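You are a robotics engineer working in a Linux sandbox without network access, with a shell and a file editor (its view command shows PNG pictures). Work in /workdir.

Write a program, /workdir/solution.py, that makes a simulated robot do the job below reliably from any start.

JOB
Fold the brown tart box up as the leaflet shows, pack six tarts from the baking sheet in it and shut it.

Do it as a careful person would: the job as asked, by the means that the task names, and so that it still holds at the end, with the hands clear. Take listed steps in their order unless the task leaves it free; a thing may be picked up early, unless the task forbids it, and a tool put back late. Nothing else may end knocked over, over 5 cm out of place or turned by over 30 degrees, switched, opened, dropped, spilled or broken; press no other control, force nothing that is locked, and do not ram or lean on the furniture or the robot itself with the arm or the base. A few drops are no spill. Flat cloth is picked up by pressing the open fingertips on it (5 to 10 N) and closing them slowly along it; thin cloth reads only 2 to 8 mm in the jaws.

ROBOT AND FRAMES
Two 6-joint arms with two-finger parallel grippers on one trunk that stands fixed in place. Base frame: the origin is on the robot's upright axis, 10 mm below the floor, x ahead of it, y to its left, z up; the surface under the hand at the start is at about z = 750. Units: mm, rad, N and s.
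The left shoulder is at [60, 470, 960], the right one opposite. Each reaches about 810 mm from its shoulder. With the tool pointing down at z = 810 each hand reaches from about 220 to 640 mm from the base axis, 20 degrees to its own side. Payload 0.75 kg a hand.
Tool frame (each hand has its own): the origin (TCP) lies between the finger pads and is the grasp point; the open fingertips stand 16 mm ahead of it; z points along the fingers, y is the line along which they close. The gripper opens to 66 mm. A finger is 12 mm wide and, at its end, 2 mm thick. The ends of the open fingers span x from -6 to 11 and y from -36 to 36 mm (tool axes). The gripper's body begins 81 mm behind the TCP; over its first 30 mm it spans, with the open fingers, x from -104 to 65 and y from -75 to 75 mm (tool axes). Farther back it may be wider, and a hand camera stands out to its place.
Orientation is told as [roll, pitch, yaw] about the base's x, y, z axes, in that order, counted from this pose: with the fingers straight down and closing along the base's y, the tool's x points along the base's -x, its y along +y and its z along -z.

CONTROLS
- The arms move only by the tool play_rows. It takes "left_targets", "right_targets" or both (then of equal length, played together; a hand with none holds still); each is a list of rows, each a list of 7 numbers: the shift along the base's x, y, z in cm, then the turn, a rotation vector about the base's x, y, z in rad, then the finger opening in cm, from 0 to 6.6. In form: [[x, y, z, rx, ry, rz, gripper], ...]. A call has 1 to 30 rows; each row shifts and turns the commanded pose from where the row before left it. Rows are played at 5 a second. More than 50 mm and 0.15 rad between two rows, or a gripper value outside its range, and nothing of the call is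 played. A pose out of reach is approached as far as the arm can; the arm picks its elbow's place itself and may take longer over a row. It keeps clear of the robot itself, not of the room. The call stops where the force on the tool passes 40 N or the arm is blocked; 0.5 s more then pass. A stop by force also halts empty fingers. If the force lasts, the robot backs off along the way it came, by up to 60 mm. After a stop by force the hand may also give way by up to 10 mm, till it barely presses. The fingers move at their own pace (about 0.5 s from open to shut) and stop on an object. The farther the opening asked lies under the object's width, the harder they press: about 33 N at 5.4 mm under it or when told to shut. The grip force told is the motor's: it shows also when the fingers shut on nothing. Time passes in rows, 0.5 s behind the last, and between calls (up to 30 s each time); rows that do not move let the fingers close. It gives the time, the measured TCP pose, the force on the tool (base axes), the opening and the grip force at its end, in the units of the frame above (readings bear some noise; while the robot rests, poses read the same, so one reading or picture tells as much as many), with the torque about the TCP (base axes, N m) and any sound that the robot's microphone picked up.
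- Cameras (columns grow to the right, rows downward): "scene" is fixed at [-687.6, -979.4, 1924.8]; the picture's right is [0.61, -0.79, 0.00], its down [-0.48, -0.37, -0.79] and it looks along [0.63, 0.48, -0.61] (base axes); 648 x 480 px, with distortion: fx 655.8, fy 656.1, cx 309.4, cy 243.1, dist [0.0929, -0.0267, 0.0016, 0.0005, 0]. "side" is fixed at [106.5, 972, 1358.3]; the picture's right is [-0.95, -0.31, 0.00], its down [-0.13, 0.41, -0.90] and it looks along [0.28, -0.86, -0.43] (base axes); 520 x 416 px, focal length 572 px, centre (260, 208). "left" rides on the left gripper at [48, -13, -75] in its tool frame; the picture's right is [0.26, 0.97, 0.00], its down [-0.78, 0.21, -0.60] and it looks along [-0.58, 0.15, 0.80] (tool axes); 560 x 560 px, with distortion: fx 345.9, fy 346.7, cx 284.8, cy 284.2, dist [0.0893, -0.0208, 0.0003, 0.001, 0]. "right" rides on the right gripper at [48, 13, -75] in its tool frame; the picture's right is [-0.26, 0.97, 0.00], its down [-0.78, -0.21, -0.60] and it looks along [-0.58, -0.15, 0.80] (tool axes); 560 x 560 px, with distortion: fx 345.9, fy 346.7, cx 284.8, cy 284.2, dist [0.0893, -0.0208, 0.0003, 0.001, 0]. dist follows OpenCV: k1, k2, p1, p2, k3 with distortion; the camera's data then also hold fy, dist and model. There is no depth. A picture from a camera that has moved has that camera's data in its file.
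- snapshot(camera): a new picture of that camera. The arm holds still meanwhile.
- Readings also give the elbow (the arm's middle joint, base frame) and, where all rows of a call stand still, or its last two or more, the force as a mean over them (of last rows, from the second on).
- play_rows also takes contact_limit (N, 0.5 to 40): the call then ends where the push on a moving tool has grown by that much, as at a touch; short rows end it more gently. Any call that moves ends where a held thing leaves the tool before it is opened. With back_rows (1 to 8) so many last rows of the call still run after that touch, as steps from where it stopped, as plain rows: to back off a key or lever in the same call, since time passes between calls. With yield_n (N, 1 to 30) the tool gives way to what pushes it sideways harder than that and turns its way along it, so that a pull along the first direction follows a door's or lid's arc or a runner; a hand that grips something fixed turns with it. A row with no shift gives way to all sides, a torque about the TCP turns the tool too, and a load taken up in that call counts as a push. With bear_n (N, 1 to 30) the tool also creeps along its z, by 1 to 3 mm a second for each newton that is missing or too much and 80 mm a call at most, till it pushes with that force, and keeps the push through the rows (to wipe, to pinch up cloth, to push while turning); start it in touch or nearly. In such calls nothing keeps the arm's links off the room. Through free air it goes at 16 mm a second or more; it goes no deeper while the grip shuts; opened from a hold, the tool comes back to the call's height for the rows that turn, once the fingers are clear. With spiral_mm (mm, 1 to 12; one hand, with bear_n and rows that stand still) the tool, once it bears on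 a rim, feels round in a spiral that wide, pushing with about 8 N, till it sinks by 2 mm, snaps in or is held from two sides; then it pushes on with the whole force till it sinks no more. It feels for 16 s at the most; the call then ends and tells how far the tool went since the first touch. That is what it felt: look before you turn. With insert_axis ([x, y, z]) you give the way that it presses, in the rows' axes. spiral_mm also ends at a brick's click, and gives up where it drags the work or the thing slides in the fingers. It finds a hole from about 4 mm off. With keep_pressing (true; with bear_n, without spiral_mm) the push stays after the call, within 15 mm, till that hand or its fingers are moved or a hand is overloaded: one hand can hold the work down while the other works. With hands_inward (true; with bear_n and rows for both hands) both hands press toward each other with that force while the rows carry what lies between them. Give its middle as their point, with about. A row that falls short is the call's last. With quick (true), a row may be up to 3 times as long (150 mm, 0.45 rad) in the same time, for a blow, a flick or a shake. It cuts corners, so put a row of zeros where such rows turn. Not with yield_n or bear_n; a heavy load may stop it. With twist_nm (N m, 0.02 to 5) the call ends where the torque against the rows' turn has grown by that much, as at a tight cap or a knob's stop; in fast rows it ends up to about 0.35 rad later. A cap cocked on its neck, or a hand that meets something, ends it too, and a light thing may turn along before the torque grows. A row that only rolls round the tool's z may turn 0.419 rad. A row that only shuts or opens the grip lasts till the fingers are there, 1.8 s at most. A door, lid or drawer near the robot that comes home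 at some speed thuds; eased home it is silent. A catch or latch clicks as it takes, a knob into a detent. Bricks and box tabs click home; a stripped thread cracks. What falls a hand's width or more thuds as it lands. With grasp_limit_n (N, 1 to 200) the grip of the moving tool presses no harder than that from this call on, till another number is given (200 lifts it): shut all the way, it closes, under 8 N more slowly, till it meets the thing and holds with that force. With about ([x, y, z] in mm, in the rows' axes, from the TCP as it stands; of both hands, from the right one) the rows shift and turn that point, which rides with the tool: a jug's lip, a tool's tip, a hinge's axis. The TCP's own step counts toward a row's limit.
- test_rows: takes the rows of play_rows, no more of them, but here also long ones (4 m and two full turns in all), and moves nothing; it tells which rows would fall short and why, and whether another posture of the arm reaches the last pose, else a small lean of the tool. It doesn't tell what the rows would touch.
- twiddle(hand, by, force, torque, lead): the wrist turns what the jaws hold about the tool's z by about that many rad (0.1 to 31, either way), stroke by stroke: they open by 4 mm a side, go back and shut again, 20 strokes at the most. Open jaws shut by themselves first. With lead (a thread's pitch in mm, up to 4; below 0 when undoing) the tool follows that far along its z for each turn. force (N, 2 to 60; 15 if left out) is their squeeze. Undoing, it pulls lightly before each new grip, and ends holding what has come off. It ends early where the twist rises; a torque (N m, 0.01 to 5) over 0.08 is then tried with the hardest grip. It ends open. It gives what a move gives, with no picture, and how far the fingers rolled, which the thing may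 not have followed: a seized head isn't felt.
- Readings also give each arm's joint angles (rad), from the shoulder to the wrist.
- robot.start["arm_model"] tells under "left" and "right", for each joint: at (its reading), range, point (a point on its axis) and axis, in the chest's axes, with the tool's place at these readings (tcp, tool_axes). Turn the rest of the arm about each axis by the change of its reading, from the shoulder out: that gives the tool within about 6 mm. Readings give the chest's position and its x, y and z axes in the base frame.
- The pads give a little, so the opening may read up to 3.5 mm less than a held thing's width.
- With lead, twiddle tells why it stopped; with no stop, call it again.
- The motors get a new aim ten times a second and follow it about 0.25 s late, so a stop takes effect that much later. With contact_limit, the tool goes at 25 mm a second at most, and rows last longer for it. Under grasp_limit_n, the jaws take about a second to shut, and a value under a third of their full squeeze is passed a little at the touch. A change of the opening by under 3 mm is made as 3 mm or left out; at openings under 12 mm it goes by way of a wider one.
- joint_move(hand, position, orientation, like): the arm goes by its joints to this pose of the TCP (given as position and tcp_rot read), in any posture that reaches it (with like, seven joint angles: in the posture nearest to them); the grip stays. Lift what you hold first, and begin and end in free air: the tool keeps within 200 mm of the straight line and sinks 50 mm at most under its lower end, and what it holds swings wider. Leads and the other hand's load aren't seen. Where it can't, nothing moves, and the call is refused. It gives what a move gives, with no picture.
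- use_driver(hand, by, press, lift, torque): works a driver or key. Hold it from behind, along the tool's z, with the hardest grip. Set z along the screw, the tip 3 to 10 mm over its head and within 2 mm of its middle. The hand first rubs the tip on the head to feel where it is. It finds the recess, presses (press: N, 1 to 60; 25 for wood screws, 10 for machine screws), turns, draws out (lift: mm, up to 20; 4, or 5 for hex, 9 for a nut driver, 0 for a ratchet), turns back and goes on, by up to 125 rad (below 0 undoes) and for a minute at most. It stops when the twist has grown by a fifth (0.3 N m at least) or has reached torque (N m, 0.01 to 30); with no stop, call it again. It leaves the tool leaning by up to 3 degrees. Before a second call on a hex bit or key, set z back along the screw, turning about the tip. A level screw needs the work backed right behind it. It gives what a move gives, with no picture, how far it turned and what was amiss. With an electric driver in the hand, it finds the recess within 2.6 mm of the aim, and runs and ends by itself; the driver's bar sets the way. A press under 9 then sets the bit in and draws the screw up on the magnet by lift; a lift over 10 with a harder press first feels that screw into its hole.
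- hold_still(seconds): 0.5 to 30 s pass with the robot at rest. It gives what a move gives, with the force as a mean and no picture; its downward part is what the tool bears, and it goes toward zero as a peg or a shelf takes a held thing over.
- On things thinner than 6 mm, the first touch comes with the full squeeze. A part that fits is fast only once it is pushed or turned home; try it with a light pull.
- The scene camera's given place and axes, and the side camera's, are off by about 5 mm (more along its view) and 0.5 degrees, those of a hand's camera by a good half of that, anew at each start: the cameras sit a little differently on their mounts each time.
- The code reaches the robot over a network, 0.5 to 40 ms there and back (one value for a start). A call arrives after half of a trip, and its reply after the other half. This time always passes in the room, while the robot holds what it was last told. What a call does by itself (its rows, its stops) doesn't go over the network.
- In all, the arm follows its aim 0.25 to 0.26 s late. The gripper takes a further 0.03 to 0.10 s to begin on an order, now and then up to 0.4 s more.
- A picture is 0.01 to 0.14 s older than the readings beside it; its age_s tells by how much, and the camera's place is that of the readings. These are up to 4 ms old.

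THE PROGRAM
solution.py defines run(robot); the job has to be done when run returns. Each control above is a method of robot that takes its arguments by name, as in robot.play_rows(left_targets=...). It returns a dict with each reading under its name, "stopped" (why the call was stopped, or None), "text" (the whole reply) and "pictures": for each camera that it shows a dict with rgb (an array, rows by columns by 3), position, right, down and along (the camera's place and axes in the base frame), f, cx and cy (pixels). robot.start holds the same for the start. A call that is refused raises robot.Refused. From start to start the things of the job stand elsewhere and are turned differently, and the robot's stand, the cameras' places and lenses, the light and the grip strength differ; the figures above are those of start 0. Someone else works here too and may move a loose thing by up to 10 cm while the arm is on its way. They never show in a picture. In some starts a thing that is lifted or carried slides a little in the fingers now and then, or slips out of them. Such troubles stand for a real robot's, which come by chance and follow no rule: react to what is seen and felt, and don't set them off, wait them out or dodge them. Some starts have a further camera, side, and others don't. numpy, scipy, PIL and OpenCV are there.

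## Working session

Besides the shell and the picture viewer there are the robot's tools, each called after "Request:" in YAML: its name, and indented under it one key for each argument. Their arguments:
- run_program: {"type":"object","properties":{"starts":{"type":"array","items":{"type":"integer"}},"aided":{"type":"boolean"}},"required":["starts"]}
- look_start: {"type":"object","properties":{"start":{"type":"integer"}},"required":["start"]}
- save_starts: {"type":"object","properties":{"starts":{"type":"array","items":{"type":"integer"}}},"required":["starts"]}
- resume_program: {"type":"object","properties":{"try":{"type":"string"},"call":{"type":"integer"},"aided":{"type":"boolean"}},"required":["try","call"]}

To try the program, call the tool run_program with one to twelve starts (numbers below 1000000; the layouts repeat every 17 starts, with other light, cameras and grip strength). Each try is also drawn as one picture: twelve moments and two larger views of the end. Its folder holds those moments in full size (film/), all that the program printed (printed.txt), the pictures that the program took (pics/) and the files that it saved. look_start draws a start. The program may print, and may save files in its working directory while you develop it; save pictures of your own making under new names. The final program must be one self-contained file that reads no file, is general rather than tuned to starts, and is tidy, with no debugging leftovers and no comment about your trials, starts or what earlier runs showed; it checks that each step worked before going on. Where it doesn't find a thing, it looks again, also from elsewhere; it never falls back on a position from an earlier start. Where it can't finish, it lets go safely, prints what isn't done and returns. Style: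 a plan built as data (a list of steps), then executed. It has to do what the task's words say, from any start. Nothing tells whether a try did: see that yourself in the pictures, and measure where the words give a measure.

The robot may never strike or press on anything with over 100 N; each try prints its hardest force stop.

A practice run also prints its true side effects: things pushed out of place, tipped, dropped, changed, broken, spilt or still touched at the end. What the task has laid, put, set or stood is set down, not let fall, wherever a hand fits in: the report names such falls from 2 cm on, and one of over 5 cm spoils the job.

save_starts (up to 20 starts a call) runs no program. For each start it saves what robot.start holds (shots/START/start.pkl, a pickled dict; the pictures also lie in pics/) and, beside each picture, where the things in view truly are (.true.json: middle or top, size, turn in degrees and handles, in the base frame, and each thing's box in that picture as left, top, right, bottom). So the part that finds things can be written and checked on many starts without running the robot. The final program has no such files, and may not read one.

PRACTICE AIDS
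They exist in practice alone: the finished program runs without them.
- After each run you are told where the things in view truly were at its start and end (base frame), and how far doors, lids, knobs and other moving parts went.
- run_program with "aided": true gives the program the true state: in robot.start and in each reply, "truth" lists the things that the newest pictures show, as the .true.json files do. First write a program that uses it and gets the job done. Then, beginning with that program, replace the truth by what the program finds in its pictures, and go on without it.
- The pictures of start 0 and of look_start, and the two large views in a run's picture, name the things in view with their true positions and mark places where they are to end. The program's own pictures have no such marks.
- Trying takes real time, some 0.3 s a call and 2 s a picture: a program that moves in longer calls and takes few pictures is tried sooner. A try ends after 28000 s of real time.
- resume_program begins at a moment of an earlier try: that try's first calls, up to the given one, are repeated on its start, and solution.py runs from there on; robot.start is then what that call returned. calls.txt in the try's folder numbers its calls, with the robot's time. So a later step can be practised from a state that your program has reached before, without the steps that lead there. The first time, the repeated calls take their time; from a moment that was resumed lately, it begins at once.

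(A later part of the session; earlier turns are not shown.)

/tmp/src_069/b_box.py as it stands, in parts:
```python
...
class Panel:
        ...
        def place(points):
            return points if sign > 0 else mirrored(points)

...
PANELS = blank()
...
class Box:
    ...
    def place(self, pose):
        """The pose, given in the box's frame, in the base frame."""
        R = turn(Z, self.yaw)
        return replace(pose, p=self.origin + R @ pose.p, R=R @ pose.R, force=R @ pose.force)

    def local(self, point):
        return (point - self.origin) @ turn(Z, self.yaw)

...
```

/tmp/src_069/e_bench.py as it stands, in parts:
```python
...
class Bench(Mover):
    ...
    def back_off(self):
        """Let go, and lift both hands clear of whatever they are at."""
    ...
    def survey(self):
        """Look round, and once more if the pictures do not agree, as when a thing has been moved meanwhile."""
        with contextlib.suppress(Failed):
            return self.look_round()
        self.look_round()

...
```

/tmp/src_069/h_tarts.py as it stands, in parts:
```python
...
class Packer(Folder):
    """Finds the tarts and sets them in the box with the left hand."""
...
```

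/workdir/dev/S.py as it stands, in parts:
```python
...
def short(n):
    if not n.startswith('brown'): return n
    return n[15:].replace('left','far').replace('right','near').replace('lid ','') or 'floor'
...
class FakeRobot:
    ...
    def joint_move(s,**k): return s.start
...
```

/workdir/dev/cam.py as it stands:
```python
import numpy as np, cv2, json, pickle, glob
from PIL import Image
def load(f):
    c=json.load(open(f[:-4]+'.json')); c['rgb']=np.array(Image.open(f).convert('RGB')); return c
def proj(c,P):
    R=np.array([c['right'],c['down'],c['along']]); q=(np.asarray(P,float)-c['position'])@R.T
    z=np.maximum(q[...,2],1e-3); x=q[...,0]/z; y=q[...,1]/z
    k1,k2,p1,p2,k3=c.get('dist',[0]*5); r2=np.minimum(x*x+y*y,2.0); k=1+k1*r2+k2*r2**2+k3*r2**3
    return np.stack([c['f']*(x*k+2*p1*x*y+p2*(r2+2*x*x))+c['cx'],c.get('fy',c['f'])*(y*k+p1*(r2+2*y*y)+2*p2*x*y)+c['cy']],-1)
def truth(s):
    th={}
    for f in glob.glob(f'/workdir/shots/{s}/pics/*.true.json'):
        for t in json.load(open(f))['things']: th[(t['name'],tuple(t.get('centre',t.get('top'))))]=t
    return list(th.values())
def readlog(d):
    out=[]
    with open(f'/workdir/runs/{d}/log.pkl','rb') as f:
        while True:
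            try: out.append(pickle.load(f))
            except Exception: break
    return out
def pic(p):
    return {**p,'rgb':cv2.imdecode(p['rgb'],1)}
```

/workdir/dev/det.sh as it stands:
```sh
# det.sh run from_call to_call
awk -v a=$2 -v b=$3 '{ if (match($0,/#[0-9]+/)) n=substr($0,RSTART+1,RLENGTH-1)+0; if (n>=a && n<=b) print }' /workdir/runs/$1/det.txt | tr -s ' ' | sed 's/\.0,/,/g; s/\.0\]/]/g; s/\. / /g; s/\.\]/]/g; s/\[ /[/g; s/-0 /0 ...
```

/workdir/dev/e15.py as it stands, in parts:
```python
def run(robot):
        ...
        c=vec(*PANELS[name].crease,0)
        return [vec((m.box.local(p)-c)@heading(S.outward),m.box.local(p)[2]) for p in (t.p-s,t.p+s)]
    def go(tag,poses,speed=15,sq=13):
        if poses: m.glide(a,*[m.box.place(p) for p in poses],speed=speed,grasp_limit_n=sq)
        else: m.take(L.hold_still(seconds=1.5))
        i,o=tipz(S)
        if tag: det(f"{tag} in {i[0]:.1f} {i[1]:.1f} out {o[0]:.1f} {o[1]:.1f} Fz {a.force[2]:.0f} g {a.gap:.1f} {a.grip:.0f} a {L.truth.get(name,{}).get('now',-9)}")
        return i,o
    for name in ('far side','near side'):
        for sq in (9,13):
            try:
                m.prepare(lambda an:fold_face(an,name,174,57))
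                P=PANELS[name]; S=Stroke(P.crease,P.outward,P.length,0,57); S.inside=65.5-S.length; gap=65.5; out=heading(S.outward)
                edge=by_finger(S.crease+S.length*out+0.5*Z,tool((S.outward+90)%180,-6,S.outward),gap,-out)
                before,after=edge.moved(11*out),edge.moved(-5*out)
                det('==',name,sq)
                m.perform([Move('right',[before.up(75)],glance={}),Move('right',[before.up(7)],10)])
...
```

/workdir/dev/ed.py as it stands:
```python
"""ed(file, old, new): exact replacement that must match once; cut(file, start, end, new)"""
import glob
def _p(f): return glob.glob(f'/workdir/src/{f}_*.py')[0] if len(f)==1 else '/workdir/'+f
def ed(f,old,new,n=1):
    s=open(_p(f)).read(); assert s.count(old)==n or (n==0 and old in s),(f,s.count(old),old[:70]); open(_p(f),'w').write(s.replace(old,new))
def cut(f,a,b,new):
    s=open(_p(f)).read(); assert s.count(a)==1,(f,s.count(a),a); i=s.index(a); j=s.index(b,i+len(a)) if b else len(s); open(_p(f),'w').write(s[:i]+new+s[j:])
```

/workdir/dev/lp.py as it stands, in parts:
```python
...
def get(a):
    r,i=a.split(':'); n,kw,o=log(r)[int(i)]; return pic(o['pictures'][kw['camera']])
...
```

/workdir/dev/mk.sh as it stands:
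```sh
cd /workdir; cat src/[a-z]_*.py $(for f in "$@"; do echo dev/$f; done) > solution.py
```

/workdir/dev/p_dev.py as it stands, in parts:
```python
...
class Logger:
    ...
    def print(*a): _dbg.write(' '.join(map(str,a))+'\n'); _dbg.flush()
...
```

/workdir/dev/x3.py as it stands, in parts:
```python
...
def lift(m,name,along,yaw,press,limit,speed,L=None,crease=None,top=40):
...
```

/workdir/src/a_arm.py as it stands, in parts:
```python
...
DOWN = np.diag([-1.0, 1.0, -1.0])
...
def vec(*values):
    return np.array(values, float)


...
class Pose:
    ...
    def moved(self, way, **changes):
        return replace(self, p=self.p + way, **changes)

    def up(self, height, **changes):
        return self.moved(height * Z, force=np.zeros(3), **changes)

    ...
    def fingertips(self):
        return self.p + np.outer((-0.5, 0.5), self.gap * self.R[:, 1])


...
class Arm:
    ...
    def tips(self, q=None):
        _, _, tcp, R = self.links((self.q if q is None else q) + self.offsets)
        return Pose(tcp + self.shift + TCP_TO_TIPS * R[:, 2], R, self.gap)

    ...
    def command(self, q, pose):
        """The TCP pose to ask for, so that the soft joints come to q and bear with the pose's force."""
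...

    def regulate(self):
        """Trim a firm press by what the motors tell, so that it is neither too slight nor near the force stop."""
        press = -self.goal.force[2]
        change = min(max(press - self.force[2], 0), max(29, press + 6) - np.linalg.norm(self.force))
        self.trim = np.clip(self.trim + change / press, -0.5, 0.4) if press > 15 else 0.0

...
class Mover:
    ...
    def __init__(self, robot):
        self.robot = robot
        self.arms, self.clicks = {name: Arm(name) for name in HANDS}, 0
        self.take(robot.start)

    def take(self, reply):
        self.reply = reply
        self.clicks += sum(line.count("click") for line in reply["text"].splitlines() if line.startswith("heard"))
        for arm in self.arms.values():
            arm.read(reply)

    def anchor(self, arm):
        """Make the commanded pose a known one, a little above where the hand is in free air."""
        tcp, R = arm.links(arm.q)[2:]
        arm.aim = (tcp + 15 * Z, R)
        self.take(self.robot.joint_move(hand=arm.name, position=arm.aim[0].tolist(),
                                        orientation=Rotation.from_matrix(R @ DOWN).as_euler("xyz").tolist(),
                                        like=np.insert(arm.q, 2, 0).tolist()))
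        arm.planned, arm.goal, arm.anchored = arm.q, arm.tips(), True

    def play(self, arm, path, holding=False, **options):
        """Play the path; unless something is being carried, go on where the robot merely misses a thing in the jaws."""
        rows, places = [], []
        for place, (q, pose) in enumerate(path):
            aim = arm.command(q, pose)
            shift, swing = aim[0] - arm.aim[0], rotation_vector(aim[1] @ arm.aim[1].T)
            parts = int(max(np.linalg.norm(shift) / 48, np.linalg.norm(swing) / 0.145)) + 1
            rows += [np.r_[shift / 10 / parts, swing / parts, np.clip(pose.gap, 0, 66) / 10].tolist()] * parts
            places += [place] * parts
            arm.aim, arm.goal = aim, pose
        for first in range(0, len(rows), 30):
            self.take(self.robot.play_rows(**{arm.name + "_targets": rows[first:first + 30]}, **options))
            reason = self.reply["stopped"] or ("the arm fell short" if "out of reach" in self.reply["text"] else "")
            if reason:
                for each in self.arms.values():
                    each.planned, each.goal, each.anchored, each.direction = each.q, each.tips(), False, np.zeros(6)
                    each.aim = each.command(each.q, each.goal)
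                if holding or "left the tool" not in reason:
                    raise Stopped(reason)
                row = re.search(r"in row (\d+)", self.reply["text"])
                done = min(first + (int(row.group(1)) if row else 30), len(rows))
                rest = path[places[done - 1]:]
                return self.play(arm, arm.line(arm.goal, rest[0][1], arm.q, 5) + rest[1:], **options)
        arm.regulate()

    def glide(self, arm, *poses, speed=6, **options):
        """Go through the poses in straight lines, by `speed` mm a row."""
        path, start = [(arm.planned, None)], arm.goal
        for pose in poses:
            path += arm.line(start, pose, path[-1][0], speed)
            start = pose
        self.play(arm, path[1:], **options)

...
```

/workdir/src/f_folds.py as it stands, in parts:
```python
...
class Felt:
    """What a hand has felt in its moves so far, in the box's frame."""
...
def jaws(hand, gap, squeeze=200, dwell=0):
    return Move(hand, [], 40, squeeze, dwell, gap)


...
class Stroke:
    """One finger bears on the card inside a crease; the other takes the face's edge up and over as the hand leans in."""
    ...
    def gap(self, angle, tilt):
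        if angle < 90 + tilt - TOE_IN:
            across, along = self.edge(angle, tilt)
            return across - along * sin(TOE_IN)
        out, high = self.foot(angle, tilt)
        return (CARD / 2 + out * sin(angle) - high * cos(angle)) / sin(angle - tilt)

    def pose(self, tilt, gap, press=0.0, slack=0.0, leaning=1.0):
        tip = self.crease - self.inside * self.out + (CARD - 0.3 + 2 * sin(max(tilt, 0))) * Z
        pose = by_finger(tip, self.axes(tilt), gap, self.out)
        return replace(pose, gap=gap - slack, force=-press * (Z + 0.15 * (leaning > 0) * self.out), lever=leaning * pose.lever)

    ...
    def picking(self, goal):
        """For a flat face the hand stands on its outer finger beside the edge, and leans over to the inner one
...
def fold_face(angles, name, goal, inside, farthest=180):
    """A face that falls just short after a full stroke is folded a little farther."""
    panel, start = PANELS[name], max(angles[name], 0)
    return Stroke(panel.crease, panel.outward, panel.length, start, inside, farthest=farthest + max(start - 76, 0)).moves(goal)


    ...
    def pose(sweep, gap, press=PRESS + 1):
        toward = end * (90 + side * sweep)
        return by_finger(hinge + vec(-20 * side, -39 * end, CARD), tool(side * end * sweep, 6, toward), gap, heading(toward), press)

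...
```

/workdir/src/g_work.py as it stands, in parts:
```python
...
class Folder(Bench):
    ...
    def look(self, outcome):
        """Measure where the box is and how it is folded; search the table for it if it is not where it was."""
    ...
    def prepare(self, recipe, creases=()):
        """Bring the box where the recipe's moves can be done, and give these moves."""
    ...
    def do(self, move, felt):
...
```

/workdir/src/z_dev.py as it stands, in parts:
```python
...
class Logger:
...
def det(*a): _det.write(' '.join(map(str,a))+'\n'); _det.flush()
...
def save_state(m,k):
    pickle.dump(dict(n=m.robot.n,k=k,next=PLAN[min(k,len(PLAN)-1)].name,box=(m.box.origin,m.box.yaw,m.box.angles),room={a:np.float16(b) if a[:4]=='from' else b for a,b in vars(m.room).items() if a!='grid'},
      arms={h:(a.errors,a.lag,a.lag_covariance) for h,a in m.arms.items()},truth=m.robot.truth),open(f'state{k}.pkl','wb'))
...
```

```bash
cd /workdir; sh dev/det.sh 071_start19 862 890 | sed 's/ z \[[^]]*\]//' | cut -c1-140; sh dev/det.sh 071_start25 622 650 | sed 's/ z \[[^]]*\]//'| cut -c1-140;  sh dev/det.sh 071_start32 905 930 | sed 's/ z \[[^]]*\]//'| cut -c1-140
```

```text
#863 look [340 -281] -19 589/719 off [-1 -1] 0 c1=31(32) c2=31(12) c3=62(79)
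 #866 l0 [-97 199 191] e [0 0 -1] F [-6 5 2] g 0/0 24 
 #867 r1 [12 104 74] e [0 -1 -2] F [-4 -8 2] g 66/66 0 
 glance [1 0.2] -0.0 135/142 off [0 0] -0
 #870 r2 [12 101 11] e [0 -3 -4] F [-1 0 3] g 66/66 0 
 #871 r3 [14 99 4] e [2 2 3] F [-3 -3 20] g 65/66 0 O [0 0 3.1]
 #872 r4 [13 99 4] e [1 2 0] F [4 11 11] g 63/62 3 
 #873 r5 [12 81 18] e [0 -3 -3] F [-1 8 20] g 41/44 0 c1=89 NFE=90 NS=89 FFE=90 FS=85 box=(340,-284,-18)
 #874 l6 [-74 54 77] e [-2 0 -2] F [-7 7 4] g 0/0 23 
 #875 l7 [-73 53 54] e [-1 -1 2] F [-1 1 16] g 0/0 24 c1=88 c2=16 c3=91 FFE=89 box=(340,-284,-19)
 #876 r8 [12 84 22] e [0 1 1] F [0 3 10] g 51/52 0 c2=17 c3=92
 #877 r9 [13 33 166] e [1 -2 -2] F [-1 0 -6] g 66/66 0 c1=77 c3=98 NFE=89 FFE=88 FS=86 box=(337,-296,-25,1)
 #878 r10 [63 72 117] e [1 -3 -1] F [-7 -7 0] g 59/58 0 box=(337,-296,-25)
 glance [0.5 0.1] 0.1 2/96 off [-2 15] 6
 !! back off: Stopped('the box has moved')
#883 TEXT heard: thud
#889 look [341 -281] -19 0/677 off [102 -519] 2 c1=46(48) c2=44(12) c3=71(80)
#622 look [437 -242] -9 561/587 off [-3 -2] 0 c1=33(34) c2=23(8) c3=67(82)
 #625 l0 [-97 199 193] e [0 0 1] F [-6 4 3] g 0/0 26 
 #626 r1 [10 105 75] e [-2 1 -1] F [1 2 3] g 66/66 0 
 glance [1.3 0.2] 0.0 136/141 off [-2 -2] -0
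 #629 r2 [10 104 13] e [-2 0 -2] F [1 2 4] g 66/66 0 
 #630 r3 [12 96 2] e [0 0 1] F [-4 -5 14] g 66/66 0 O [0 0 1.2]
 #631 r4 [12 97 2] e [0 2 0] F [1 6 13] g 63/62 0 
 #632 r5 [9 81 17] e [-3 -2 -2] F [3 8 15] g 45/44 0 c1=83 NFE=89 NS=85 FFE=88 FS=84 box=(440,-247,-8)
 #633 l6 [-74 56 75] e [-2 2 -4] F [-7 6 4] g 0/0 26 
 #634 l7 [-72 52 54] e [0 -2 2] F [-5 7 18] g 0/0 25 c2=12 c3=100
 #635 r8 [10 82 19] e [-2 -1 1] F [3 1 6] g 51/52 0 
 #636 r9 [11 38 166] e [-1 0 -2] F [1 1 -6] g 66/66 0 c1=79 NFE=88 box=(430,-257,-14)
 #637 r10 [61 73 113] e [-1 -2 -3] F [-11 -9 -1] g 59/58 0 c3=101
 glance [-0.5 0 ] -0.1 8/89 off [4 16] 4
 !! back off: Stopped('the box has moved')
#648 look [457 -240] -3 9/501 off [193 -60] 59 c1=79(45) c2=70(8) c3=90(83)
#906 look [441 -246] -8 539/580 off [0 3] 0 c1=41(45) c2=49(12) c3=45(76)
 #909 l0 [-98 201 190] e [-1 2 -2] F [-6 6 2] g 0/0 18 
 #910 r1 [13 97 81] e [1 0 0] F [-7 -7 0] g 66/66 0 
 glance [-1.7 0.7] -0.1 147/152 off [-1 4] -0
 #913 r2 [11 94 15] e [-1 -3 -3] F [1 1 5] g 66/66 0 
 #914 r3 [11 90 1] e [-1 1 0] F [-3 -4 16] g 65/66 0 O [0 0 -0.2]
 #915 r4 [11 91 1] e [-1 3 0] F [2 6 17] g 62/62 0 
 #916 r5 [9 80 10] e [-3 2 -1] F [5 9 14] g 46/45 0 c1=76 FFE=85 FS=75 box=(439,-251,-8)
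 #917 r6 [8 76 18] e [-4 -1 -2] F [3 9 24] g 51/53 0 NFE=89 c1=84 c3=74 FFE=94 FS=76 box=(439,-253,-7)
 #918 l7 [-74 54 77] e [-2 0 -2] F [-8 8 4] g 0/0 19 
 #919 l8 [-72 50 61] e [0 -4 9] F [2 -4 16] g 0/0 20 c1=87 c2=11 c3=79 FFE=98 FS=77
 #920 r9 [10 79 22] e [-2 1 1] F [1 1 14] g 59/61 0 c3=82 FS=78
 #921 r10 [13 27 165] e [1 1 0] F [1 1 -6] g 66/66 0 c1=86 c2=12 c3=88 FFE=97 FS=80 box=(439,-253,-8)
 #922 r11 [62 74 112] e [0 0 -2] F [-11 -9 0] g 58/58 0 c2=13 c3=91 FFE=96 FS=82
 glance [-2.1 -4.3] 0.0 97/134 off [-3 3] -0
 #925 r12 [63 70 50] e [1 1 14] F [0 0 25] g 42/41 3 c1=81 c2=20 FFE=90 FS=84 box=(440,-254,-7)
#926 TEXT stopped in row 8 (left hand): the force on the tool passed its limit at 40 N (the readings are from after the stop); the commanded
 !! back off: Stopped('stopped in row 8 (left hand): the force on the tool passed its limit at 40 N (the readings are from after the stop); 
```

```bash
cd /workdir; cat dev/v.py | head -30; ls runs/071_start19/pics | wc -l; ls runs/071_start19/pics | tail -3; cat dev/lp.py | head -20
```

```text
"""v.py run state call...: pictures with the fitted (from truth) outline: green agrees, red not"""
from S import *
import S
def views_at(d,k,calls):
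    m=offline(d,k); T=dict(m.S['truth']); V={}; L=readlog(d); n0=0 if L[0][2]['clock']<1 else pickle.load(open(sorted(glob.glob(f'/workdir/runs/{d}/first.pkl'))[0],'rb'))['n']
    if not n0: T={}
    for i,(n,kw,o) in enumerate(L,n0):
        for t in o.get('truth',[]): T[short(t['name'])]=t
        if n!='snapshot':
            for a in m.arms.values(): a.read(o)
        elif calls is None or i in calls: a=m.arms[kw['camera']]; v=V[i]=View(pic(o['pictures'][a.name]),a); v.T=dict(T); v.truth=o.get('truth',[])
    return m,V
def marks(v,box,tol=2):
    im=np.ascontiguousarray(v.lens['rgb']).copy(); e=v.edges(box,tol+1)
    for p,g,t in zip(v.project(e.points),e.agreeing(tol),e.trust): cv2.circle(im,tuple((p*16).astype(int)),20,((0,255,0) if t==1 else (0,255,255)) if g else ((255,0,0) if t==1 else (0,0,255)),-1,cv2.LINE_AA,4)
    return im
if __name__=='__main__':
    ims=[];lab=[]
    for arg in sys.argv[1:]:
        d,c=arg.split(':'); m,V=views_at(d,1,list(map(int,c.split(','))))
        for i,v in V.items():
            B=true_box(v.T,m.room.level); f=fit_box(B,[v],{k:4 for k in CREASES if abs(B.angles[k])>5},20); print(i,B.local(f.origin)[:2].round(1),round(f.yaw-B.yaw,1),np.round(agreement(f,[v])),v.q); ims.append(marks(v,f)); lab.append(i)
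    sheet(ims,min(3,len(ims)),560,'/tmp/m.jpg',lab)
356
994_right.png
997_right.json
997_right.png
"""montage of logged pictures: lp.py out cols size run:call ..."""
import sys; sys.path.insert(0,'/workdir/dev')
from cam import *
from functools import lru_cache
@lru_cache(3)
def log(r): return readlog(glob.glob(f'/workdir/runs/{r}*')[0].split('/')[-1])
def get(a):
    r,i=a.split(':'); n,kw,o=log(r)[int(i)]; return pic(o['pictures'][kw['camera']])
def sheet(ims,cols,size,f,labels=()):
    ims=[cv2.resize(np.ascontiguousarray(i[...,::-1]),(size,size),interpolation=cv2.INTER_AREA) for i in ims]
    for i,l in zip(ims,labels): cv2.putText(i,str(l),(3,14),0,.5,(0,0,0),3); cv2.putText(i,str(l),(3,14),0,.5,(255,255,255),1)
    ims+=[ims[0]*0]*(-len(ims)%cols); cv2.imwrite(f,np.vstack([np.hstack(ims[i:i+cols]) for i in range(0,len(ims),cols)]))
if __name__=='__main__': sheet([get(a)['rgb'] for a in sys.argv[4:]],int(sys.argv[2]),int(sys.argv[3]),sys.argv[1],sys.argv[4:])
```

```bash
cd /workdir/dev; python3 - <<'EOF'
from S import *
L=readlog('071_start19')
for i in range(873,890):
    n,kw,o=L[i]; T={short(t['name']):t for t in o.get('truth',[])}
    print(i,n,[k[0] for k in kw if 'targets' in k],list(o.get('pictures',{})),np.round(o.get('left_position',[0])),np.round(o.get('left_ft_force',[0])),o.get('left_finger_gap'),np.round(T['floor']['centre']) if 'floor' in T else '',[round(T[k]['now']) for k in('front wall','wall top','inner wall') if k in T])
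EOF
```

```text
873 play_rows ['r'] [] [317. -46. 940.] [-3.  6.  1.] 0.0 [ 340. -284.  740.] [89, 12, 79]
874 play_rows ['l'] [] [ 292. -190.  824.] [-4.  9.  4.] 0.0 [ 340. -284.  740.] [89, 12, 79]
875 play_rows ['l'] [] [ 293. -191.  802.] [-1.  2. 16.] 0.0 [ 340. -284.  740.] [88, 16, 91]
876 play_rows ['r'] [] [ 293. -191.  802.] [-2.  3. 19.] 0.0 [ 340. -284.  740.] [88, 17, 92]
877 play_rows ['r'] [] [ 304. -188.  800.] [ 2.  0. 14.] 0.0 [ 337. -296.  741.] [77, 17, 98]
878 play_rows ['r'] [] [ 304. -188.  800.] [ 2.  0. 15.] 0.0 [ 337. -296.  740.] [77, 17, 98]
879 hold_still [] [] [ 304. -188.  800.] [ 3.  0. 15.] 0.0 [ 337. -296.  740.] [77, 17, 98]
880 snapshot [] ['right'] [0] [0] None [ 337. -296.  740.] [77, 17, 98]
881 play_rows ['r'] [] [ 304. -188.  800.] [ 2.  1. 15.] 0.0 [ 337. -296.  740.] [76, 17, 98]
882 play_rows ['l'] [] [ 300. -151.  932.] [ 0. -3. -7.] 7.7 [ 339. -250.  829.] [48, 14, 96]
883 play_rows ['l'] [] [ 297.  402. 1016.] [ 6. -3. -0.] 65.9 [432. 240. 753.] [48, 12, 80]
884 play_rows ['r'] [] [ 296.  402. 1016.] [ 7. -3.  1.] 65.9 [432. 240. 753.] [48, 12, 80]
885 hold_still [] [] [ 296.  402. 1016.] [ 6. -2.  0.] 65.9 [432. 240. 753.] [48, 12, 80]
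886 snapshot [] ['right'] [0] [0] None [432. 240. 753.] [48, 12, 80]
887 play_rows ['r'] [] [ 296.  402. 1016.] [ 6. -2. -0.] 65.9 [432. 240. 753.] [48, 12, 80]
888 hold_still [] [] [ 296.  402. 1016.] [ 6. -2.  1.] 65.9 [432. 240. 753.] [48, 12, 80]
889 snapshot [] ['right'] [0] [0] None [432. 240. 753.] [48, 12, 80]
```

```bash
cd /workdir; for r in 22:805:1115 30:810:1150 27:808:1433; do IFS=: read a b c <<< "$r"; echo == $a; sh dev/det.sh 071_start$a $b $c | grep -v look | grep 'c[123]=\|click\|^--' | sed 's/ z \[[^]]*\]//; s/ [FN][FB]E=[^ ]*//g; s/ [FN][SW]=[^ ]*//g; s/ box=.*//; s/ t=.*//' | cut -c1-110; done
```

```text
== 22
 #805 r26 [63 81 17] e [1 1 3] F [-2 -2 5] g 10/0 26 c2=66 c3=114
 #807 r27 [63 80 17] e [1 1 2] F [5 2 2] g 18/17 0 c2=69 c3=106
 #808 r28 [63 80 16] e [1 1 2] F [-9 -6 3] g 10/0 26 c3=111
 #810 r29 [63 81 17] e [1 1 2] F [0 1 3] g 17/17 0 c2=74 c3=105
 #811 r30 [63 81 17] e [1 1 2] F [5 3 5] g 10/0 26 c2=75
#813 TEXT heard: click, click
 #813 r31 [63 82 17] e [1 3 2] F [4 4 2] g 18/17 0 c2=80 c3=99
-- 15 take the tray as locked #824
-- 16 fold the far wing up #824
-- 17 fold the near wing up #906
-- 18 fold the flap up #996
-- 19 press the far back ear in #1037
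 #1043 l2 [-50 79 17] e [0 0 -1] F [2 -2 6] g 8/0 26 c2=79 c3=101
 #1048 l6 [-51 79 17] e [-1 0 -1] F [0 2 2] g 40/40 0 c2=77 c3=102
-- 20 press the near back ear in #1056
 #1062 l2 [-51 78 18] e [-1 0 0] F [1 -1 5] g 8/0 26 c3=103
 #1067 l6 [-50 79 17] e [0 0 -1] F [-2 3 2] g 40/40 0 c2=75 c3=104
-- 21 fold the back wall up #1075
 #1096 l2 [-50 78 17] e [0 0 -1] F [0 0 3] g 8/0 26 c3=105
 #1102 r6 [105 -93 129] e [3 -4 4] F [-11 -12 -1] g 2/0 14 c2=74 c3=106 lid=10
 #1104 r7 [102 -174 85] e [0 1 3] F [9 4 -4] g 2/0 14 c2=73 c3=108 lid=0
 #1105 r8 [102 -175 85] e [0 1 4] F [10 3 -3] g 36/36 0 c2=72
 #1107 l10 [-51 78 16] e [-1 -1 -2] F [3 -4 2] g 40/40 0 c1=88 c2=56 c3=100
 #1108 l11 [-51 77 89] e [-1 -2 1] F [1 -2 -5] g 40/40 0 c1=67 c2=43 c3=76
== 30
 #812 l25 [-55 70 56] e [0 -1 2] F [-1 0 26] g 0/0 26 c2=60
 #814 r26 [62 78 12] e [0 -1 -2] F [-6 -7 2] g 17/17 0 c2=70 c3=105
 #815 r27 [61 78 12] e [-1 -1 -2] F [3 3 6] g 10/0 33 c2=69 c3=111
 #817 r28 [62 79 12] e [0 0 -2] F [-3 -4 1] g 17/17 0 c2=80 c3=100
#818 TEXT heard: click, click
 #821 l33 [-57 72 60] e [-2 1 -4] F [10 -9 -8] g 0/0 26 c2=79
-- 15 take the tray as locked #833
-- 16 fold the far wing up #833
-- 17 fold the near wing up #917
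-- 18 fold the flap up #1003
-- 19 press the far back ear in #1072
 #1078 l2 [-50 80 15] e [0 2 -3] F [-3 6 4] g 8/0 33 c3=102
 #1083 l6 [-50 80 15] e [0 2 -3] F [2 -3 0] g 40/40 0 c2=77
-- 20 press the near back ear in #1091
 #1097 l2 [-50 82 14] e [0 3 -4] F [-4 6 4] g 8/0 32 c3=104
 #1102 l6 [-50 82 14] e [0 3 -4] F [2 -2 -1] g 40/40 0 c2=75
-- 21 fold the back wall up #1110
 #1131 l2 [-51 82 13] e [-1 3 -5] F [-5 9 4] g 8/0 33 c3=106
 #1137 r6 [104 -96 124] e [2 -7 0] F [-8 -13 1] g 2/0 15 c2=72 c3=108 lid=11
 #1142 l10 [-51 80 13] e [-2 4 -5] F [-4 7 0] g 40/40 0 c1=88 c2=55 c3=102
 #1143 l11 [-50 78 87] e [0 -1 -1] F [-1 -1 -5] g 40/40 1 c1=69 c2=41 c3=76
== 27
 #809 r29 [62 80 12] e [0 1 -3] F [3 3 2] g 17/17 0 c2=70 c3=109
 #810 r30 [62 80 12] e [0 0 -3] F [1 2 5] g 10/0 33 c3=110
 #812 r31 [62 80 12] e [0 1 -3] F [1 0 2] g 18/17 0 c2=69 c3=109
 #813 r32 [62 80 12] e [0 0 -3] F [-1 -1 4] g 10/0 33 c2=70 c3=110
#815 TEXT heard: click, click
 #815 r33 [62 80 12] e [0 0 -3] F [1 1 2] g 17/17 0 c2=81 c3=98
-- 15 take the tray as locked #828
-- 16 fold the far wing up #828
-- 17 fold the near wing up #910
-- 18 fold the flap up #974
-- 19 press the far back ear in #1114
 #1116 l0 [-48 79 108] e [2 0 0] F [-6 9 0] g 40/40 0 c3=99
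 #1120 l2 [-50 79 17] e [0 0 -1] F [-2 2 4] g 8/0 33 c2=81 c3=100
 #1125 l6 [-51 79 17] e [-1 0 -1] F [0 1 2] g 40/40 0 c2=79
-- 20 press the near back ear in #1133
 #1139 l2 [-51 79 17] e [-1 1 -1] F [-1 0 2] g 8/0 33 c3=101
 #1144 l6 [-52 79 17] e [-2 0 -1] F [0 -1 3] g 40/40 0 c2=78
-- 21 fold the back wall up #1152
 #1173 l2 [-50 81 16] e [0 2 -2] F [-1 2 3] g 8/0 33 c3=103
 #1174 r3 [103 -241 112] e [1 0 2] F [-7 0 2] g 40/40 0 c3=102
 #1178 r5 [105 -201 25] e [3 1 2] F [-2 -1 2] g 2/0 14 c3=103
 #1179 r6 [107 -94 127] e [5 -5 3] F [-11 -15 0] g 2/0 14 c2=76 c3=104 lid=11
 #1184 l10 [-52 79 16] e [-1 2 -2] F [0 0 3] g 40/40 0 c2=75
-- 22 pack six tarts #1192
-- 23 shut the lid #1402
```

```bash
cd /workdir/dev; python3 - <<'EOF'
from S import *
L=readlog('071_start29'); o=L[0][2]
print(o['left_position'],o['right_position'],o['right_tcp_rot'],o['right_joint angles'])
EOF
sh det.sh 071_start33 1126 1215 | grep -v ' [rl][0-9]* \[' | cut -c1-150 | head -30;  sh det.sh 071_start23 1089 1321 | grep look
```

```text
[399.5, 376.0, 1007.4] [288.9, -1.8, 1061.9] [-0.017, 0.008, 0.003] [1.115, 0.819, 0.0, 0.265, 0.0, 2.077, 1.112]
#1126 look [369 -112] -1 557/685 off [-3 1] 0 c2=90(74) c3=90(105) c4=26(26)
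-- 22 pack six tarts #1126 t=2069
 place -1000 -> -997 [369.4 -111.7] -1 False
 place -1000 -> 5 [340 -90] 0 True
 glance [0.9 1 ] 0.2 45/53 off [-2 2] 0
#1141 look [342 -92] 1 594/693 off [-3 2] 0 c2=90(74) c3=90(105)
 place 2 -> 6 [340 -90] 1 True
 glance [1 0.4] 0.1 32/52 off [-2 2] -0
#1156 look [342 -92] 1 605/710 off [-2 2] 0 c2=90(74) c3=90(105)
 place 2 -> 6 [340 -90] 1 True
 glance [0.8 -0.8] 0.1 28/50 off [-2 1] -0
#1171 look [341 -92] 1 592/701 off [-2 2] 0 c2=90(74) c3=90(105)
 glance [-0.6 -1.7] 0.2 239/270 off [-3 0] 0
#1180 tarts 0
 in | 14 | true 
 loose 6 27 26 24 23 23 9
 grips [473 146] 1 [-60, -50, 36]
 !! tart: Stopped('the tart is not where it was')
 glance [-0.2 0.1] 0.0 245/273 off [-3 0] 0
#1198 tarts 0
 in | 14 | true 
 loose 6 27 26 24 23 23 11
 grips [507 79] 1 [-60, -50, 36]
 !! tart: Stopped('the tart is not where it was')
 glance [0.2 -0.2] -0.0 243/274 off [-3 0] 0
#1089 look [369 -238] 1 473/500 off [6 -2] 0 c2=29(13) c3=58(71) FS=85(83)
#1104 look [349 -259] -19 602/672 off [7 -1] 0 c1=46(47) c2=16(13) c3=69(71)
#1162 look [346 -260] -20 608/704 off [5 0] -1 c1=90(90) c2=30(80) c3=66(99) FFE=81(90) NFE=80(90)
#1217 look [341 -263] -19 610/705 off [5 0] 0 c1=91(90) c2=34(79) c3=59(100) FFE=83(90)
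#1269 look [339 -261] -19 561/658 off [5 1] 0 c1=90(90) c2=35(80) c3=54(99) FFE=83(90) NFE=82(90)
#1321 look [339 -260] -19 518/542 off [5 0] 0 c1=90(90) c2=75(79) c3=96(100) FFE=82(90) NFE=82(90)
```

```bash
cd /workdir/dev; python3 - <<'EOF'
from ed import *
ed('a','''    def regulate(self):''','''    def lose_track(self):
        """Reckon the commanded pose from the readings, as at the start or after a stop."""
        self.planned, self.goal, self.anchored, self.direction = self.q, self.tips(), False, np.zeros(6)
        self.aim = self.command(self.q, self.goal)

    def regulate(self):''')
ed('a','''        self.take(robot.start)
''','''        self.take(robot.start)
        for arm in self.arms.values():
            arm.lose_track()
''')
cut('a','''        arm.aim = (tcp + 15 * Z, R)''','    def play(','''        with contextlib.suppress(self.robot.Refused):
            self.take(self.robot.joint_move(hand=arm.name, position=(tcp + 15 * Z).tolist(),
                                            orientation=Rotation.from_matrix(R @ DOWN).as_euler("xyz").tolist(),
                                            like=np.insert(arm.q, 2, 0).tolist()))
            arm.aim, arm.planned, arm.goal, arm.anchored = (tcp + 15 * Z, R), arm.q, arm.tips(), True

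''')
ed('a','''                    each.planned, each.goal, each.anchored, each.direction = each.q, each.tips(), False, np.zeros(6)
                    each.aim = each.command(each.q, each.goal)
''','''                    each.lose_track()
''')
EOF
cat > e16.py <<'EOF'

def run(robot):
    L=Logger(robot); m=Packer(L); m.survey(); save_state(m,1); a=m.right; name='far side'
    m.show=lambda *x:None
    for tag,const,speed,sq,inside,shift,press in (('A',0,15,11,None,0,24),('B const',1,15,11,None,0,24),('C const slow',1,2,11,None,0,24),('D slow',0,2,11,None,0,24),('E const in12',1,15,11,12,0,24),
            ('F const sq18',1,15,18,None,0,24),('G const shift4',1,15,11,None,4,24),('H const full',1,15,200,None,0,24),('I in12',0,15,11,12,0,24),('J const p18',1,15,11,None,0,18),('K const sq7',1,15,7,None,0,24)):
        try:
            P=PANELS[name]; S=Stroke(P.crease,P.outward,P.length,0,57); mv=S.picking(174)[:-4]
            d=(inside-S.inside) if inside else 0; S.inside+=d
            mv=[replace(x,poses=[p.moved(-d*S.out) for p in x.poses]) for x in mv]; g=S.inside+S.length-9
            mv[-1]=jaws('right',g,sq,0.5)
            felt=Felt(np.zeros(3)); seen={None:True}
            for x in mv:
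                if x.when not in seen: seen[x.when]=x.when(felt)
                if seen[x.when]: m.do(x,felt)
            def st():
                t=m.box.local(a.tips().fingertips())-felt.offset*Z; t=t[np.argsort(t[:,0])]
                return f"| x{t[0,0]-106.4:.1f} z{t[0,2]:.1f},{t[1,2]:.1f} Fz{a.force[2]:.0f} g{a.gap:.1f} {a.grip:.0f} a{L.truth[name]['now']:.1f}"
            o=[tag,st()]
            for group in (((3,-0.3),(6,2.3)),((9,4.9),(12,7.5))):
                ps=[S.pose(t,S.gap(an,t),press,9).moved(felt.offset-shift*S.out) for an,t in group]
                if const: ps=[replace(p,gap=g) for p in ps]
                m.glide(a,*map(m.box.place,ps),speed=speed,grasp_limit_n=sq); o.append(st())
            det(*o)
            m.glide(a,*[m.box.place(p) for p in (S.pose(4,66,7),S.pose(0,66,4),S.pose(0,66).up(10),S.pose(0,66).up(75))],speed=10,grasp_limit_n=sq)
        except (Stopped,Failed) as e: det('!!',e); m.back_off(); m.look({})
EOF
sh mk.sh e16.py
```

```text
(no output)
```

Request:
run_program:
  starts: [21,29]
  aided: true

```text
start 21: the program ran to its end; ended at 426 s after 282 calls; force stops 0; side effects: none; picture: runs/072_start21/film.png
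truly, at the start (base frame, mm): brown tart box middle [330.0, -244.0, 735.0], turned 155.0 degrees; tart middle [431.0, 163.0, 749.0], turned 138.0 degrees; brown tart box inside top [330.0, -245.0, 737.0], turned 155.0 degrees; tart middle [353.0, 201.0, 749.0], turned 175.0 degrees; tart middle [398.0, 93.0, 749.0], turned -148.0 degrees; tart middle [319.0, 131.0, 749.0], turned -111.0 degrees; tart middle [465.0, 233.0, 749.0], turned 64.0 degrees; tart middle [386.0, 271.0, 749.0], turned 101.0 degrees; brown tart box inner wall middle [399.0, -94.0, 735.0], turned to -0.0 degrees (shut 90.0, open 0.0); brown tart box wall top middle [387.0, -120.0, 735.0], turned to -0.0 degrees (shut 90.0, open 0.0); brown tart box front wall middle [375.0, -146.0, 735.0], turned to -0.0 degrees (shut 90.0, open 0.0); brown tart box left front ear middle [495.0, -201.0, 735.0], turned to -0.0 degrees (shut 90.0, open 0.0); brown tart box right front ear middle [255.0, -91.0, 735.0], turned to -0.0 degrees (shut 90.0, open 0.0); brown tart box left side middle [451.0, -299.0, 735.0], turned to 0.0 degrees (shut 90.0, open 0.0); baking sheet middle [392.0, 182.0, 739.0], turned 154.0 degrees; brown tart box right side middle [210.0, -189.0, 735.0], turned to 0.0 degrees (shut 90.0, open 0.0)
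truly, at the end (base frame, mm): brown tart box middle [310.0, -231.0, 735.0], turned 154.0 degrees; tart middle [431.0, 163.0, 749.0], turned 138.0 degrees; brown tart box inside top [309.0, -233.0, 737.0], turned 154.0 degrees; tart middle [353.0, 201.0, 749.0], turned 175.0 degrees; tart middle [398.0, 93.0, 749.0], turned -148.0 degrees; tart middle [319.0, 131.0, 749.0], turned -111.0 degrees; tart middle [465.0, 233.0, 749.0], turned 64.0 degrees; tart middle [386.0, 271.0, 749.0], turned 101.0 degrees; brown tart box left side middle [428.0, -290.0, 735.0], turned to 0.0 degrees (shut 90.0, open 0.0); brown tart box left front ear middle [476.0, -194.0, 735.0], turned to 0.1 degrees (shut 90.0, open 0.0); brown tart box left back ear middle [381.0, -386.0, 735.0], turned to 0.0 degrees (shut 90.0, open 0.0); tart box leaflet middle [622.0, -281.0, 866.0], turned -91.0 degrees; brown tart box front wall middle [357.0, -135.0, 735.0], turned to 0.1 degrees (shut 90.0, open 0.0); brown tart box back wall middle [262.0, -328.0, 735.0], turned to 0.0 degrees (shut 90.0, open 0.0); brown tart box wall top middle [370.0, -109.0, 735.0], turned to -0.0 degrees (shut 90.0, open 0.0); brown tart box inner wall middle [383.0, -84.0, 735.0], turned to -0.0 degrees (shut 90.0, open 0.0)
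truly, parts that move: brown tart box inner wall turns from 90 (shut) to 0 (open) degrees: -0 at the start, -0 to -0 on the way, -0 at the end; brown tart box wall top turns from 90 (shut) to 0 (open) degrees: -0 at the start, -0 to -0 on the way, -0 at the end; brown tart box front wall turns from 90 (shut) to 0 (open) degrees: -0 at the start, -0 to 0.1 on the way, 0.1 at the end; brown tart box left front ear turns from 90 (shut) to 0 (open) degrees: -0 at the start, -0 to 0.1 on the way, 0.1 at the end; brown tart box right front ear turns from 90 (shut) to 0 (open) degrees: -0 at the start, -0 to -0 on the way, -0 at the end; brown tart box left side turns from 90 (shut) to 0 (open) degrees: 0 at the start, 0 to 10.7 on the way, 0 at the end; brown tart box right side turns from 90 (shut) to 0 (open) degrees: 0 at the start, 0 to 0 on the way, 0 at the end; brown tart box right back ear turns from 90 (shut) to 0 (open) degrees: 0 at the start, 0 to 0 on the way, 0 at the end

start 29: the program crashed; ended at 212 s after 115 calls; force stops 0; side effects: none; picture: runs/072_start29/film.png
truly, at the start (base frame, mm): brown tart box middle [403.0, -92.0, 746.0], turned 166.0 degrees; tart middle [402.0, 291.0, 759.0], turned -9.0 degrees; brown tart box inside top [402.0, -94.0, 748.0], turned 166.0 degrees; tart middle [411.0, 215.0, 759.0], turned -83.0 degrees; tart middle [486.0, 301.0, 759.0], turned 28.0 degrees; tart middle [477.0, 377.0, 759.0], turned 102.0 degrees; tart middle [495.0, 225.0, 759.0], turned -46.0 degrees; tart middle [393.0, 367.0, 759.0], turned 65.0 degrees; baking sheet middle [444.0, 296.0, 750.0], turned 7.0 degrees; brown tart box right front ear middle [301.0, 44.0, 746.0], turned to -0.0 degrees (shut 90.0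, open 0.0); brown tart box right side middle [275.0, -60.0, 746.0], turned to 0.0 degrees (shut 90.0, open 0.0); brown tart box front wall middle [429.0, 12.0, 746.0], turned to -0.0 degrees (shut 90.0, open 0.0); brown tart box wall top middle [436.0, 40.0, 746.0], turned to -0.0 degrees (shut 90.0, open 0.0); brown tart box inner wall middle [442.0, 68.0, 746.0], turned to -0.0 degrees (shut 90.0, open 0.0); brown tart box right back ear middle [249.0, -164.0, 746.0], turned to 0.0 degrees (shut 90.0, open 0.0); brown tart box back wall middle [377.0, -196.0, 746.0], turned to -0.0 degrees (shut 90.0, open 0.0)
truly, at the end (base frame, mm): brown tart box middle [401.0, -91.0, 746.0], turned 166.0 degrees; tart middle [402.0, 291.0, 759.0], turned -9.0 degrees; brown tart box inside top [401.0, -92.0, 748.0], turned 166.0 degrees; tart middle [411.0, 215.0, 759.0], turned -83.0 degrees; tart middle [486.0, 301.0, 759.0], turned 28.0 degrees; tart middle [477.0, 377.0, 759.0], turned 102.0 degrees; tart middle [495.0, 225.0, 759.0], turned -46.0 degrees; tart middle [393.0, 367.0, 759.0], turned 65.0 degrees; brown tart box left side middle [529.0, -123.0, 746.0], turned to 0.0 degrees (shut 90.0, open 0.0); brown tart box left front ear middle [555.0, -19.0, 746.0], turned to 0.0 degrees (shut 90.0, open 0.0); brown tart box left back ear middle [503.0, -227.0, 746.0], turned to 0.0 degrees (shut 90.0, open 0.0); brown tart box right side middle [273.0, -58.0, 746.0], turned to 0.0 degrees (shut 90.0, open 0.0); brown tart box front wall middle [427.0, 13.0, 746.0], turned to 0.0 degrees (shut 90.0, open 0.0); brown tart box back wall middle [375.0, -195.0, 746.0], turned to -0.0 degrees (shut 90.0, open 0.0); brown tart box right front ear middle [300.0, 46.0,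 746.0], turned to 0.0 degrees (shut 90.0, open 0.0); brown tart box right back ear middle [247.0, -162.0, 746.0], turned to 0.0 degrees (shut 90.0, open 0.0)
truly, parts that move: brown tart box right front ear turns from 90 (shut) to 0 (open) degrees: -0 at the start, -0 to -0 on the way, 0 at the end; brown tart box right side turns from 90 (shut) to 0 (open) degrees: 0 at the start, 0 to 0 on the way, 0 at the end; brown tart box front wall turns from 90 (shut) to 0 (open) degrees: -0 at the start, -0 to -0 on the way, 0 at the end; brown tart box wall top turns from 90 (shut) to 0 (open) degrees: -0 at the start, -0 to -0 on the way, -0 at the end; brown tart box inner wall turns from 90 (shut) to 0 (open) degrees: -0 at the start, -0 to -0 on the way, -0 at the end; brown tart box right back ear turns from 90 (shut) to 0 (open) degrees: 0 at the start, 0 to 0 on the way, 0 at the end; brown tart box back wall turns from 90 (shut) to 0 (open) degrees: -0 at the start, -0 to -0 on the way, -0 at the end; brown tart box right lid wing turns from 90 (shut) to 0 (open) degrees: 0 at the start, 0 to 0 on the way, 0 at the end
Traceback (most recent call last):
  File "solution.py", line 1906, in run
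    if seen[x.when]: m.do(x,felt)
                     ~~~~^^^^^^^^
  File "solution.py", line 1501, in do
    self.glide(arm, *poses, speed=move.speed, grasp_limit_n=move.squeeze)
    ~~~~~~~~~~^^^^^^^^^^^^^^^^^^^^^^^^^^^^^^^^^^^^^^^^^^^^^^^^^^^^^^^^^^^
  File "solution.py", line 299, in glide
    path += arm.line(start, pose, path[-1][0], speed)
            ~~~~~~~~^^^^^^^^^^^^^^^^^^^^^^^^^^^^^^^^^
  File "solution.py", line 240, in line
    before, q = q, self.solve(pose, q)
                   ~~~~~~~~~~^^^^^^^^^
  File "solution.py", line 154, in solve
    return self.joints(pose.p - TCP_TO_TIPS * pose.R[:, 2] - self.shift, pose.R, near) - self.offsets
           ~~~~~~~~~~~^^^^^^^^^^^^^^^^^^^^^^^^^^^^^^^^^^^^^^^^^^^^^^^^^^^^^^^^^^^^^^^^
  File "solution.py", line 149, in joints
    raise Unreachable
<run_path>.Unreachable
```

```bash
cd /workdir; for d in runs/072*; do grep -v '^ *#\|glance\|place' $d/det.txt | cut -c1-170; done
```

```text
survey [ 341.3 -240.6  736.6] -24.5 [13, 10] [3.6 3.8 5.1 5.9]
A | x-4.6 z2.7,0.6 Fz27 g55.8 8 a0.3 | x-4.5 z2.8,4.9 Fz24 g55.8 8 a5.1 | x-4.6 z3.1,9.8 Fz25 g55.4 8 a10.5
B const | x-7.8 z2.3,0.7 Fz28 g59.0 8 a0.2 | x-7.8 z2.6,5.1 Fz22 g58.7 9 a4.9 | x-7.8 z2.6,9.7 Fz22 g58.3 8 a10.3
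C const slow | x-9.1 z2.3,0.3 Fz24 g60.1 9 a-0.0 | x-8.6 z2.5,4.9 Fz21 g59.8 9 a5.1 | x-8.7 z2.7,9.8 Fz25 g59.8 9 a10.5
D slow | x-6.3 z2.6,0.5 Fz27 g58.0 9 a0.3 | x-6.4 z2.7,5.1 Fz26 g57.6 8 a5.4 | x-6.5 z2.9,10.0 Fz20 g57.2 9 a10.7
E const in12 | x-10.6 z2.5,1.0 Fz28 g61.9 9 a0.2 | x-10.8 z2.5,5.0 Fz24 g61.9 9 a4.7 | x-10.9 z2.8,10.0 Fz22 g61.6 9 a10.1
F const sq18 | x-7.2 z2.4,0.8 Fz27 g58.7 16 a0.2 | x-7.1 z2.6,4.7 Fz24 g58.3 16 a4.5 | x-7.2 z2.5,9.5 Fz21 g58.3 16 a10.2
G const shift4 | x-7.7 z2.2,0.4 Fz29 g59.4 8 a0.2 | x-8.5 z2.5,5.3 Fz21 g59.0 8 a5.4 | x-9.7 z2.5,9.5 Fz23 g58.7 8 a10.2
H const full | x-2.9 z2.9,0.4 Fz23 g55.4 15 a0.1 | x-2.4 z3.1,5.1 Fz22 g55.1 14 a5.2 | x-2.3 z2.9,9.5 Fz25 g54.7 13 a10.5
I in12 | x-10.8 z2.6,0.8 Fz26 g61.9 8 a0.1 | x-10.5 z2.8,5.3 Fz24 g61.6 9 a5.0 | x-10.7 z3.0,10.5 Fz24 g61.6 9 a10.7
J const p18 | x-7.7 z2.2,0.6 Fz24 g59.0 9 a0.3 | x-7.9 z2.3,4.8 Fz15 g59.0 9 a5.0 | x-7.8 z2.3,9.5 Fz17 g58.7 8 a10.3
K const sq7 | x-6.5 z2.8,1.3 Fz24 g58.0 8 a0.0 | x-6.6 z2.8,4.8 Fz22 g57.6 7 a4.1 | x-6.4 z3.0,9.8 Fz23 g57.6 7 a9.5
survey [406.9 -91.2 746.2] -14.1 [12, 12] [4.4 5.4 5.7 6.4]
A | x-9.7 z2.5,0.3 Fz26 g61.3 10 a0.0 | x-9.6 z2.9,5.1 Fz22 g61.0 9 a5.0 | x-11.0 z2.8,9.1 Fz21 g60.5 10 a9.6
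```

```bash
cd /workdir/dev; cat > e17.py <<'EOF'

def run(robot):
    L=Logger(robot); m=Packer(L); m.survey(); save_state(m,1); a=m.right
    m.show=lambda *x:None
    for name,const,chunk in (('far side',1,99),('near side',1,2),('far wing',0,1),('flap',1,99),('near wing',1,1)):
        try:
            m.prepare(lambda an:fold_face(an,name,174,57))
            P=PANELS[name]; S=Stroke(P.crease,P.outward,P.length,0,57); mv=S.picking(174); lift=mv[-4]; rel=mv[-3:]; mv=mv[:-4]
            g=lift.poses[-1].gap
            if const: mv[-1]=jaws('right',g,11,0.5)
            felt=Felt(np.zeros(3)); seen={None:True}
            for x in mv:
                if x.when not in seen: seen[x.when]=x.when(felt)
                if seen[x.when]: m.do(x,felt)
            def st():
                t=m.box.local(a.tips().fingertips())-felt.offset*Z-vec(*P.crease,0); t=t[np.argsort(t@S.out)]
                return f"| x{t[0]@S.out:.0f} z{t[1,2]:.1f} g{a.gap:.1f}/{a.goal.gap:.1f} {a.grip:.0f} a{L.truth[name]['now']:.0f}"
            o=[name,const,st()]
            ps=[replace(p,gap=g) if const else p for p in lift.poses]
            for k in range(0,len(ps),chunk):
                m.do(replace(lift,poses=ps[k:k+chunk]),felt); o.append(st())
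            det(*o)
            for x in rel: m.do(x,felt)
            m.look({name:20})
        except (Stopped,Failed,Unreachable) as e: det('!!',e); m.back_off(); m.look({})
EOF
sh mk.sh e17.py
```

```text
(no output)
```

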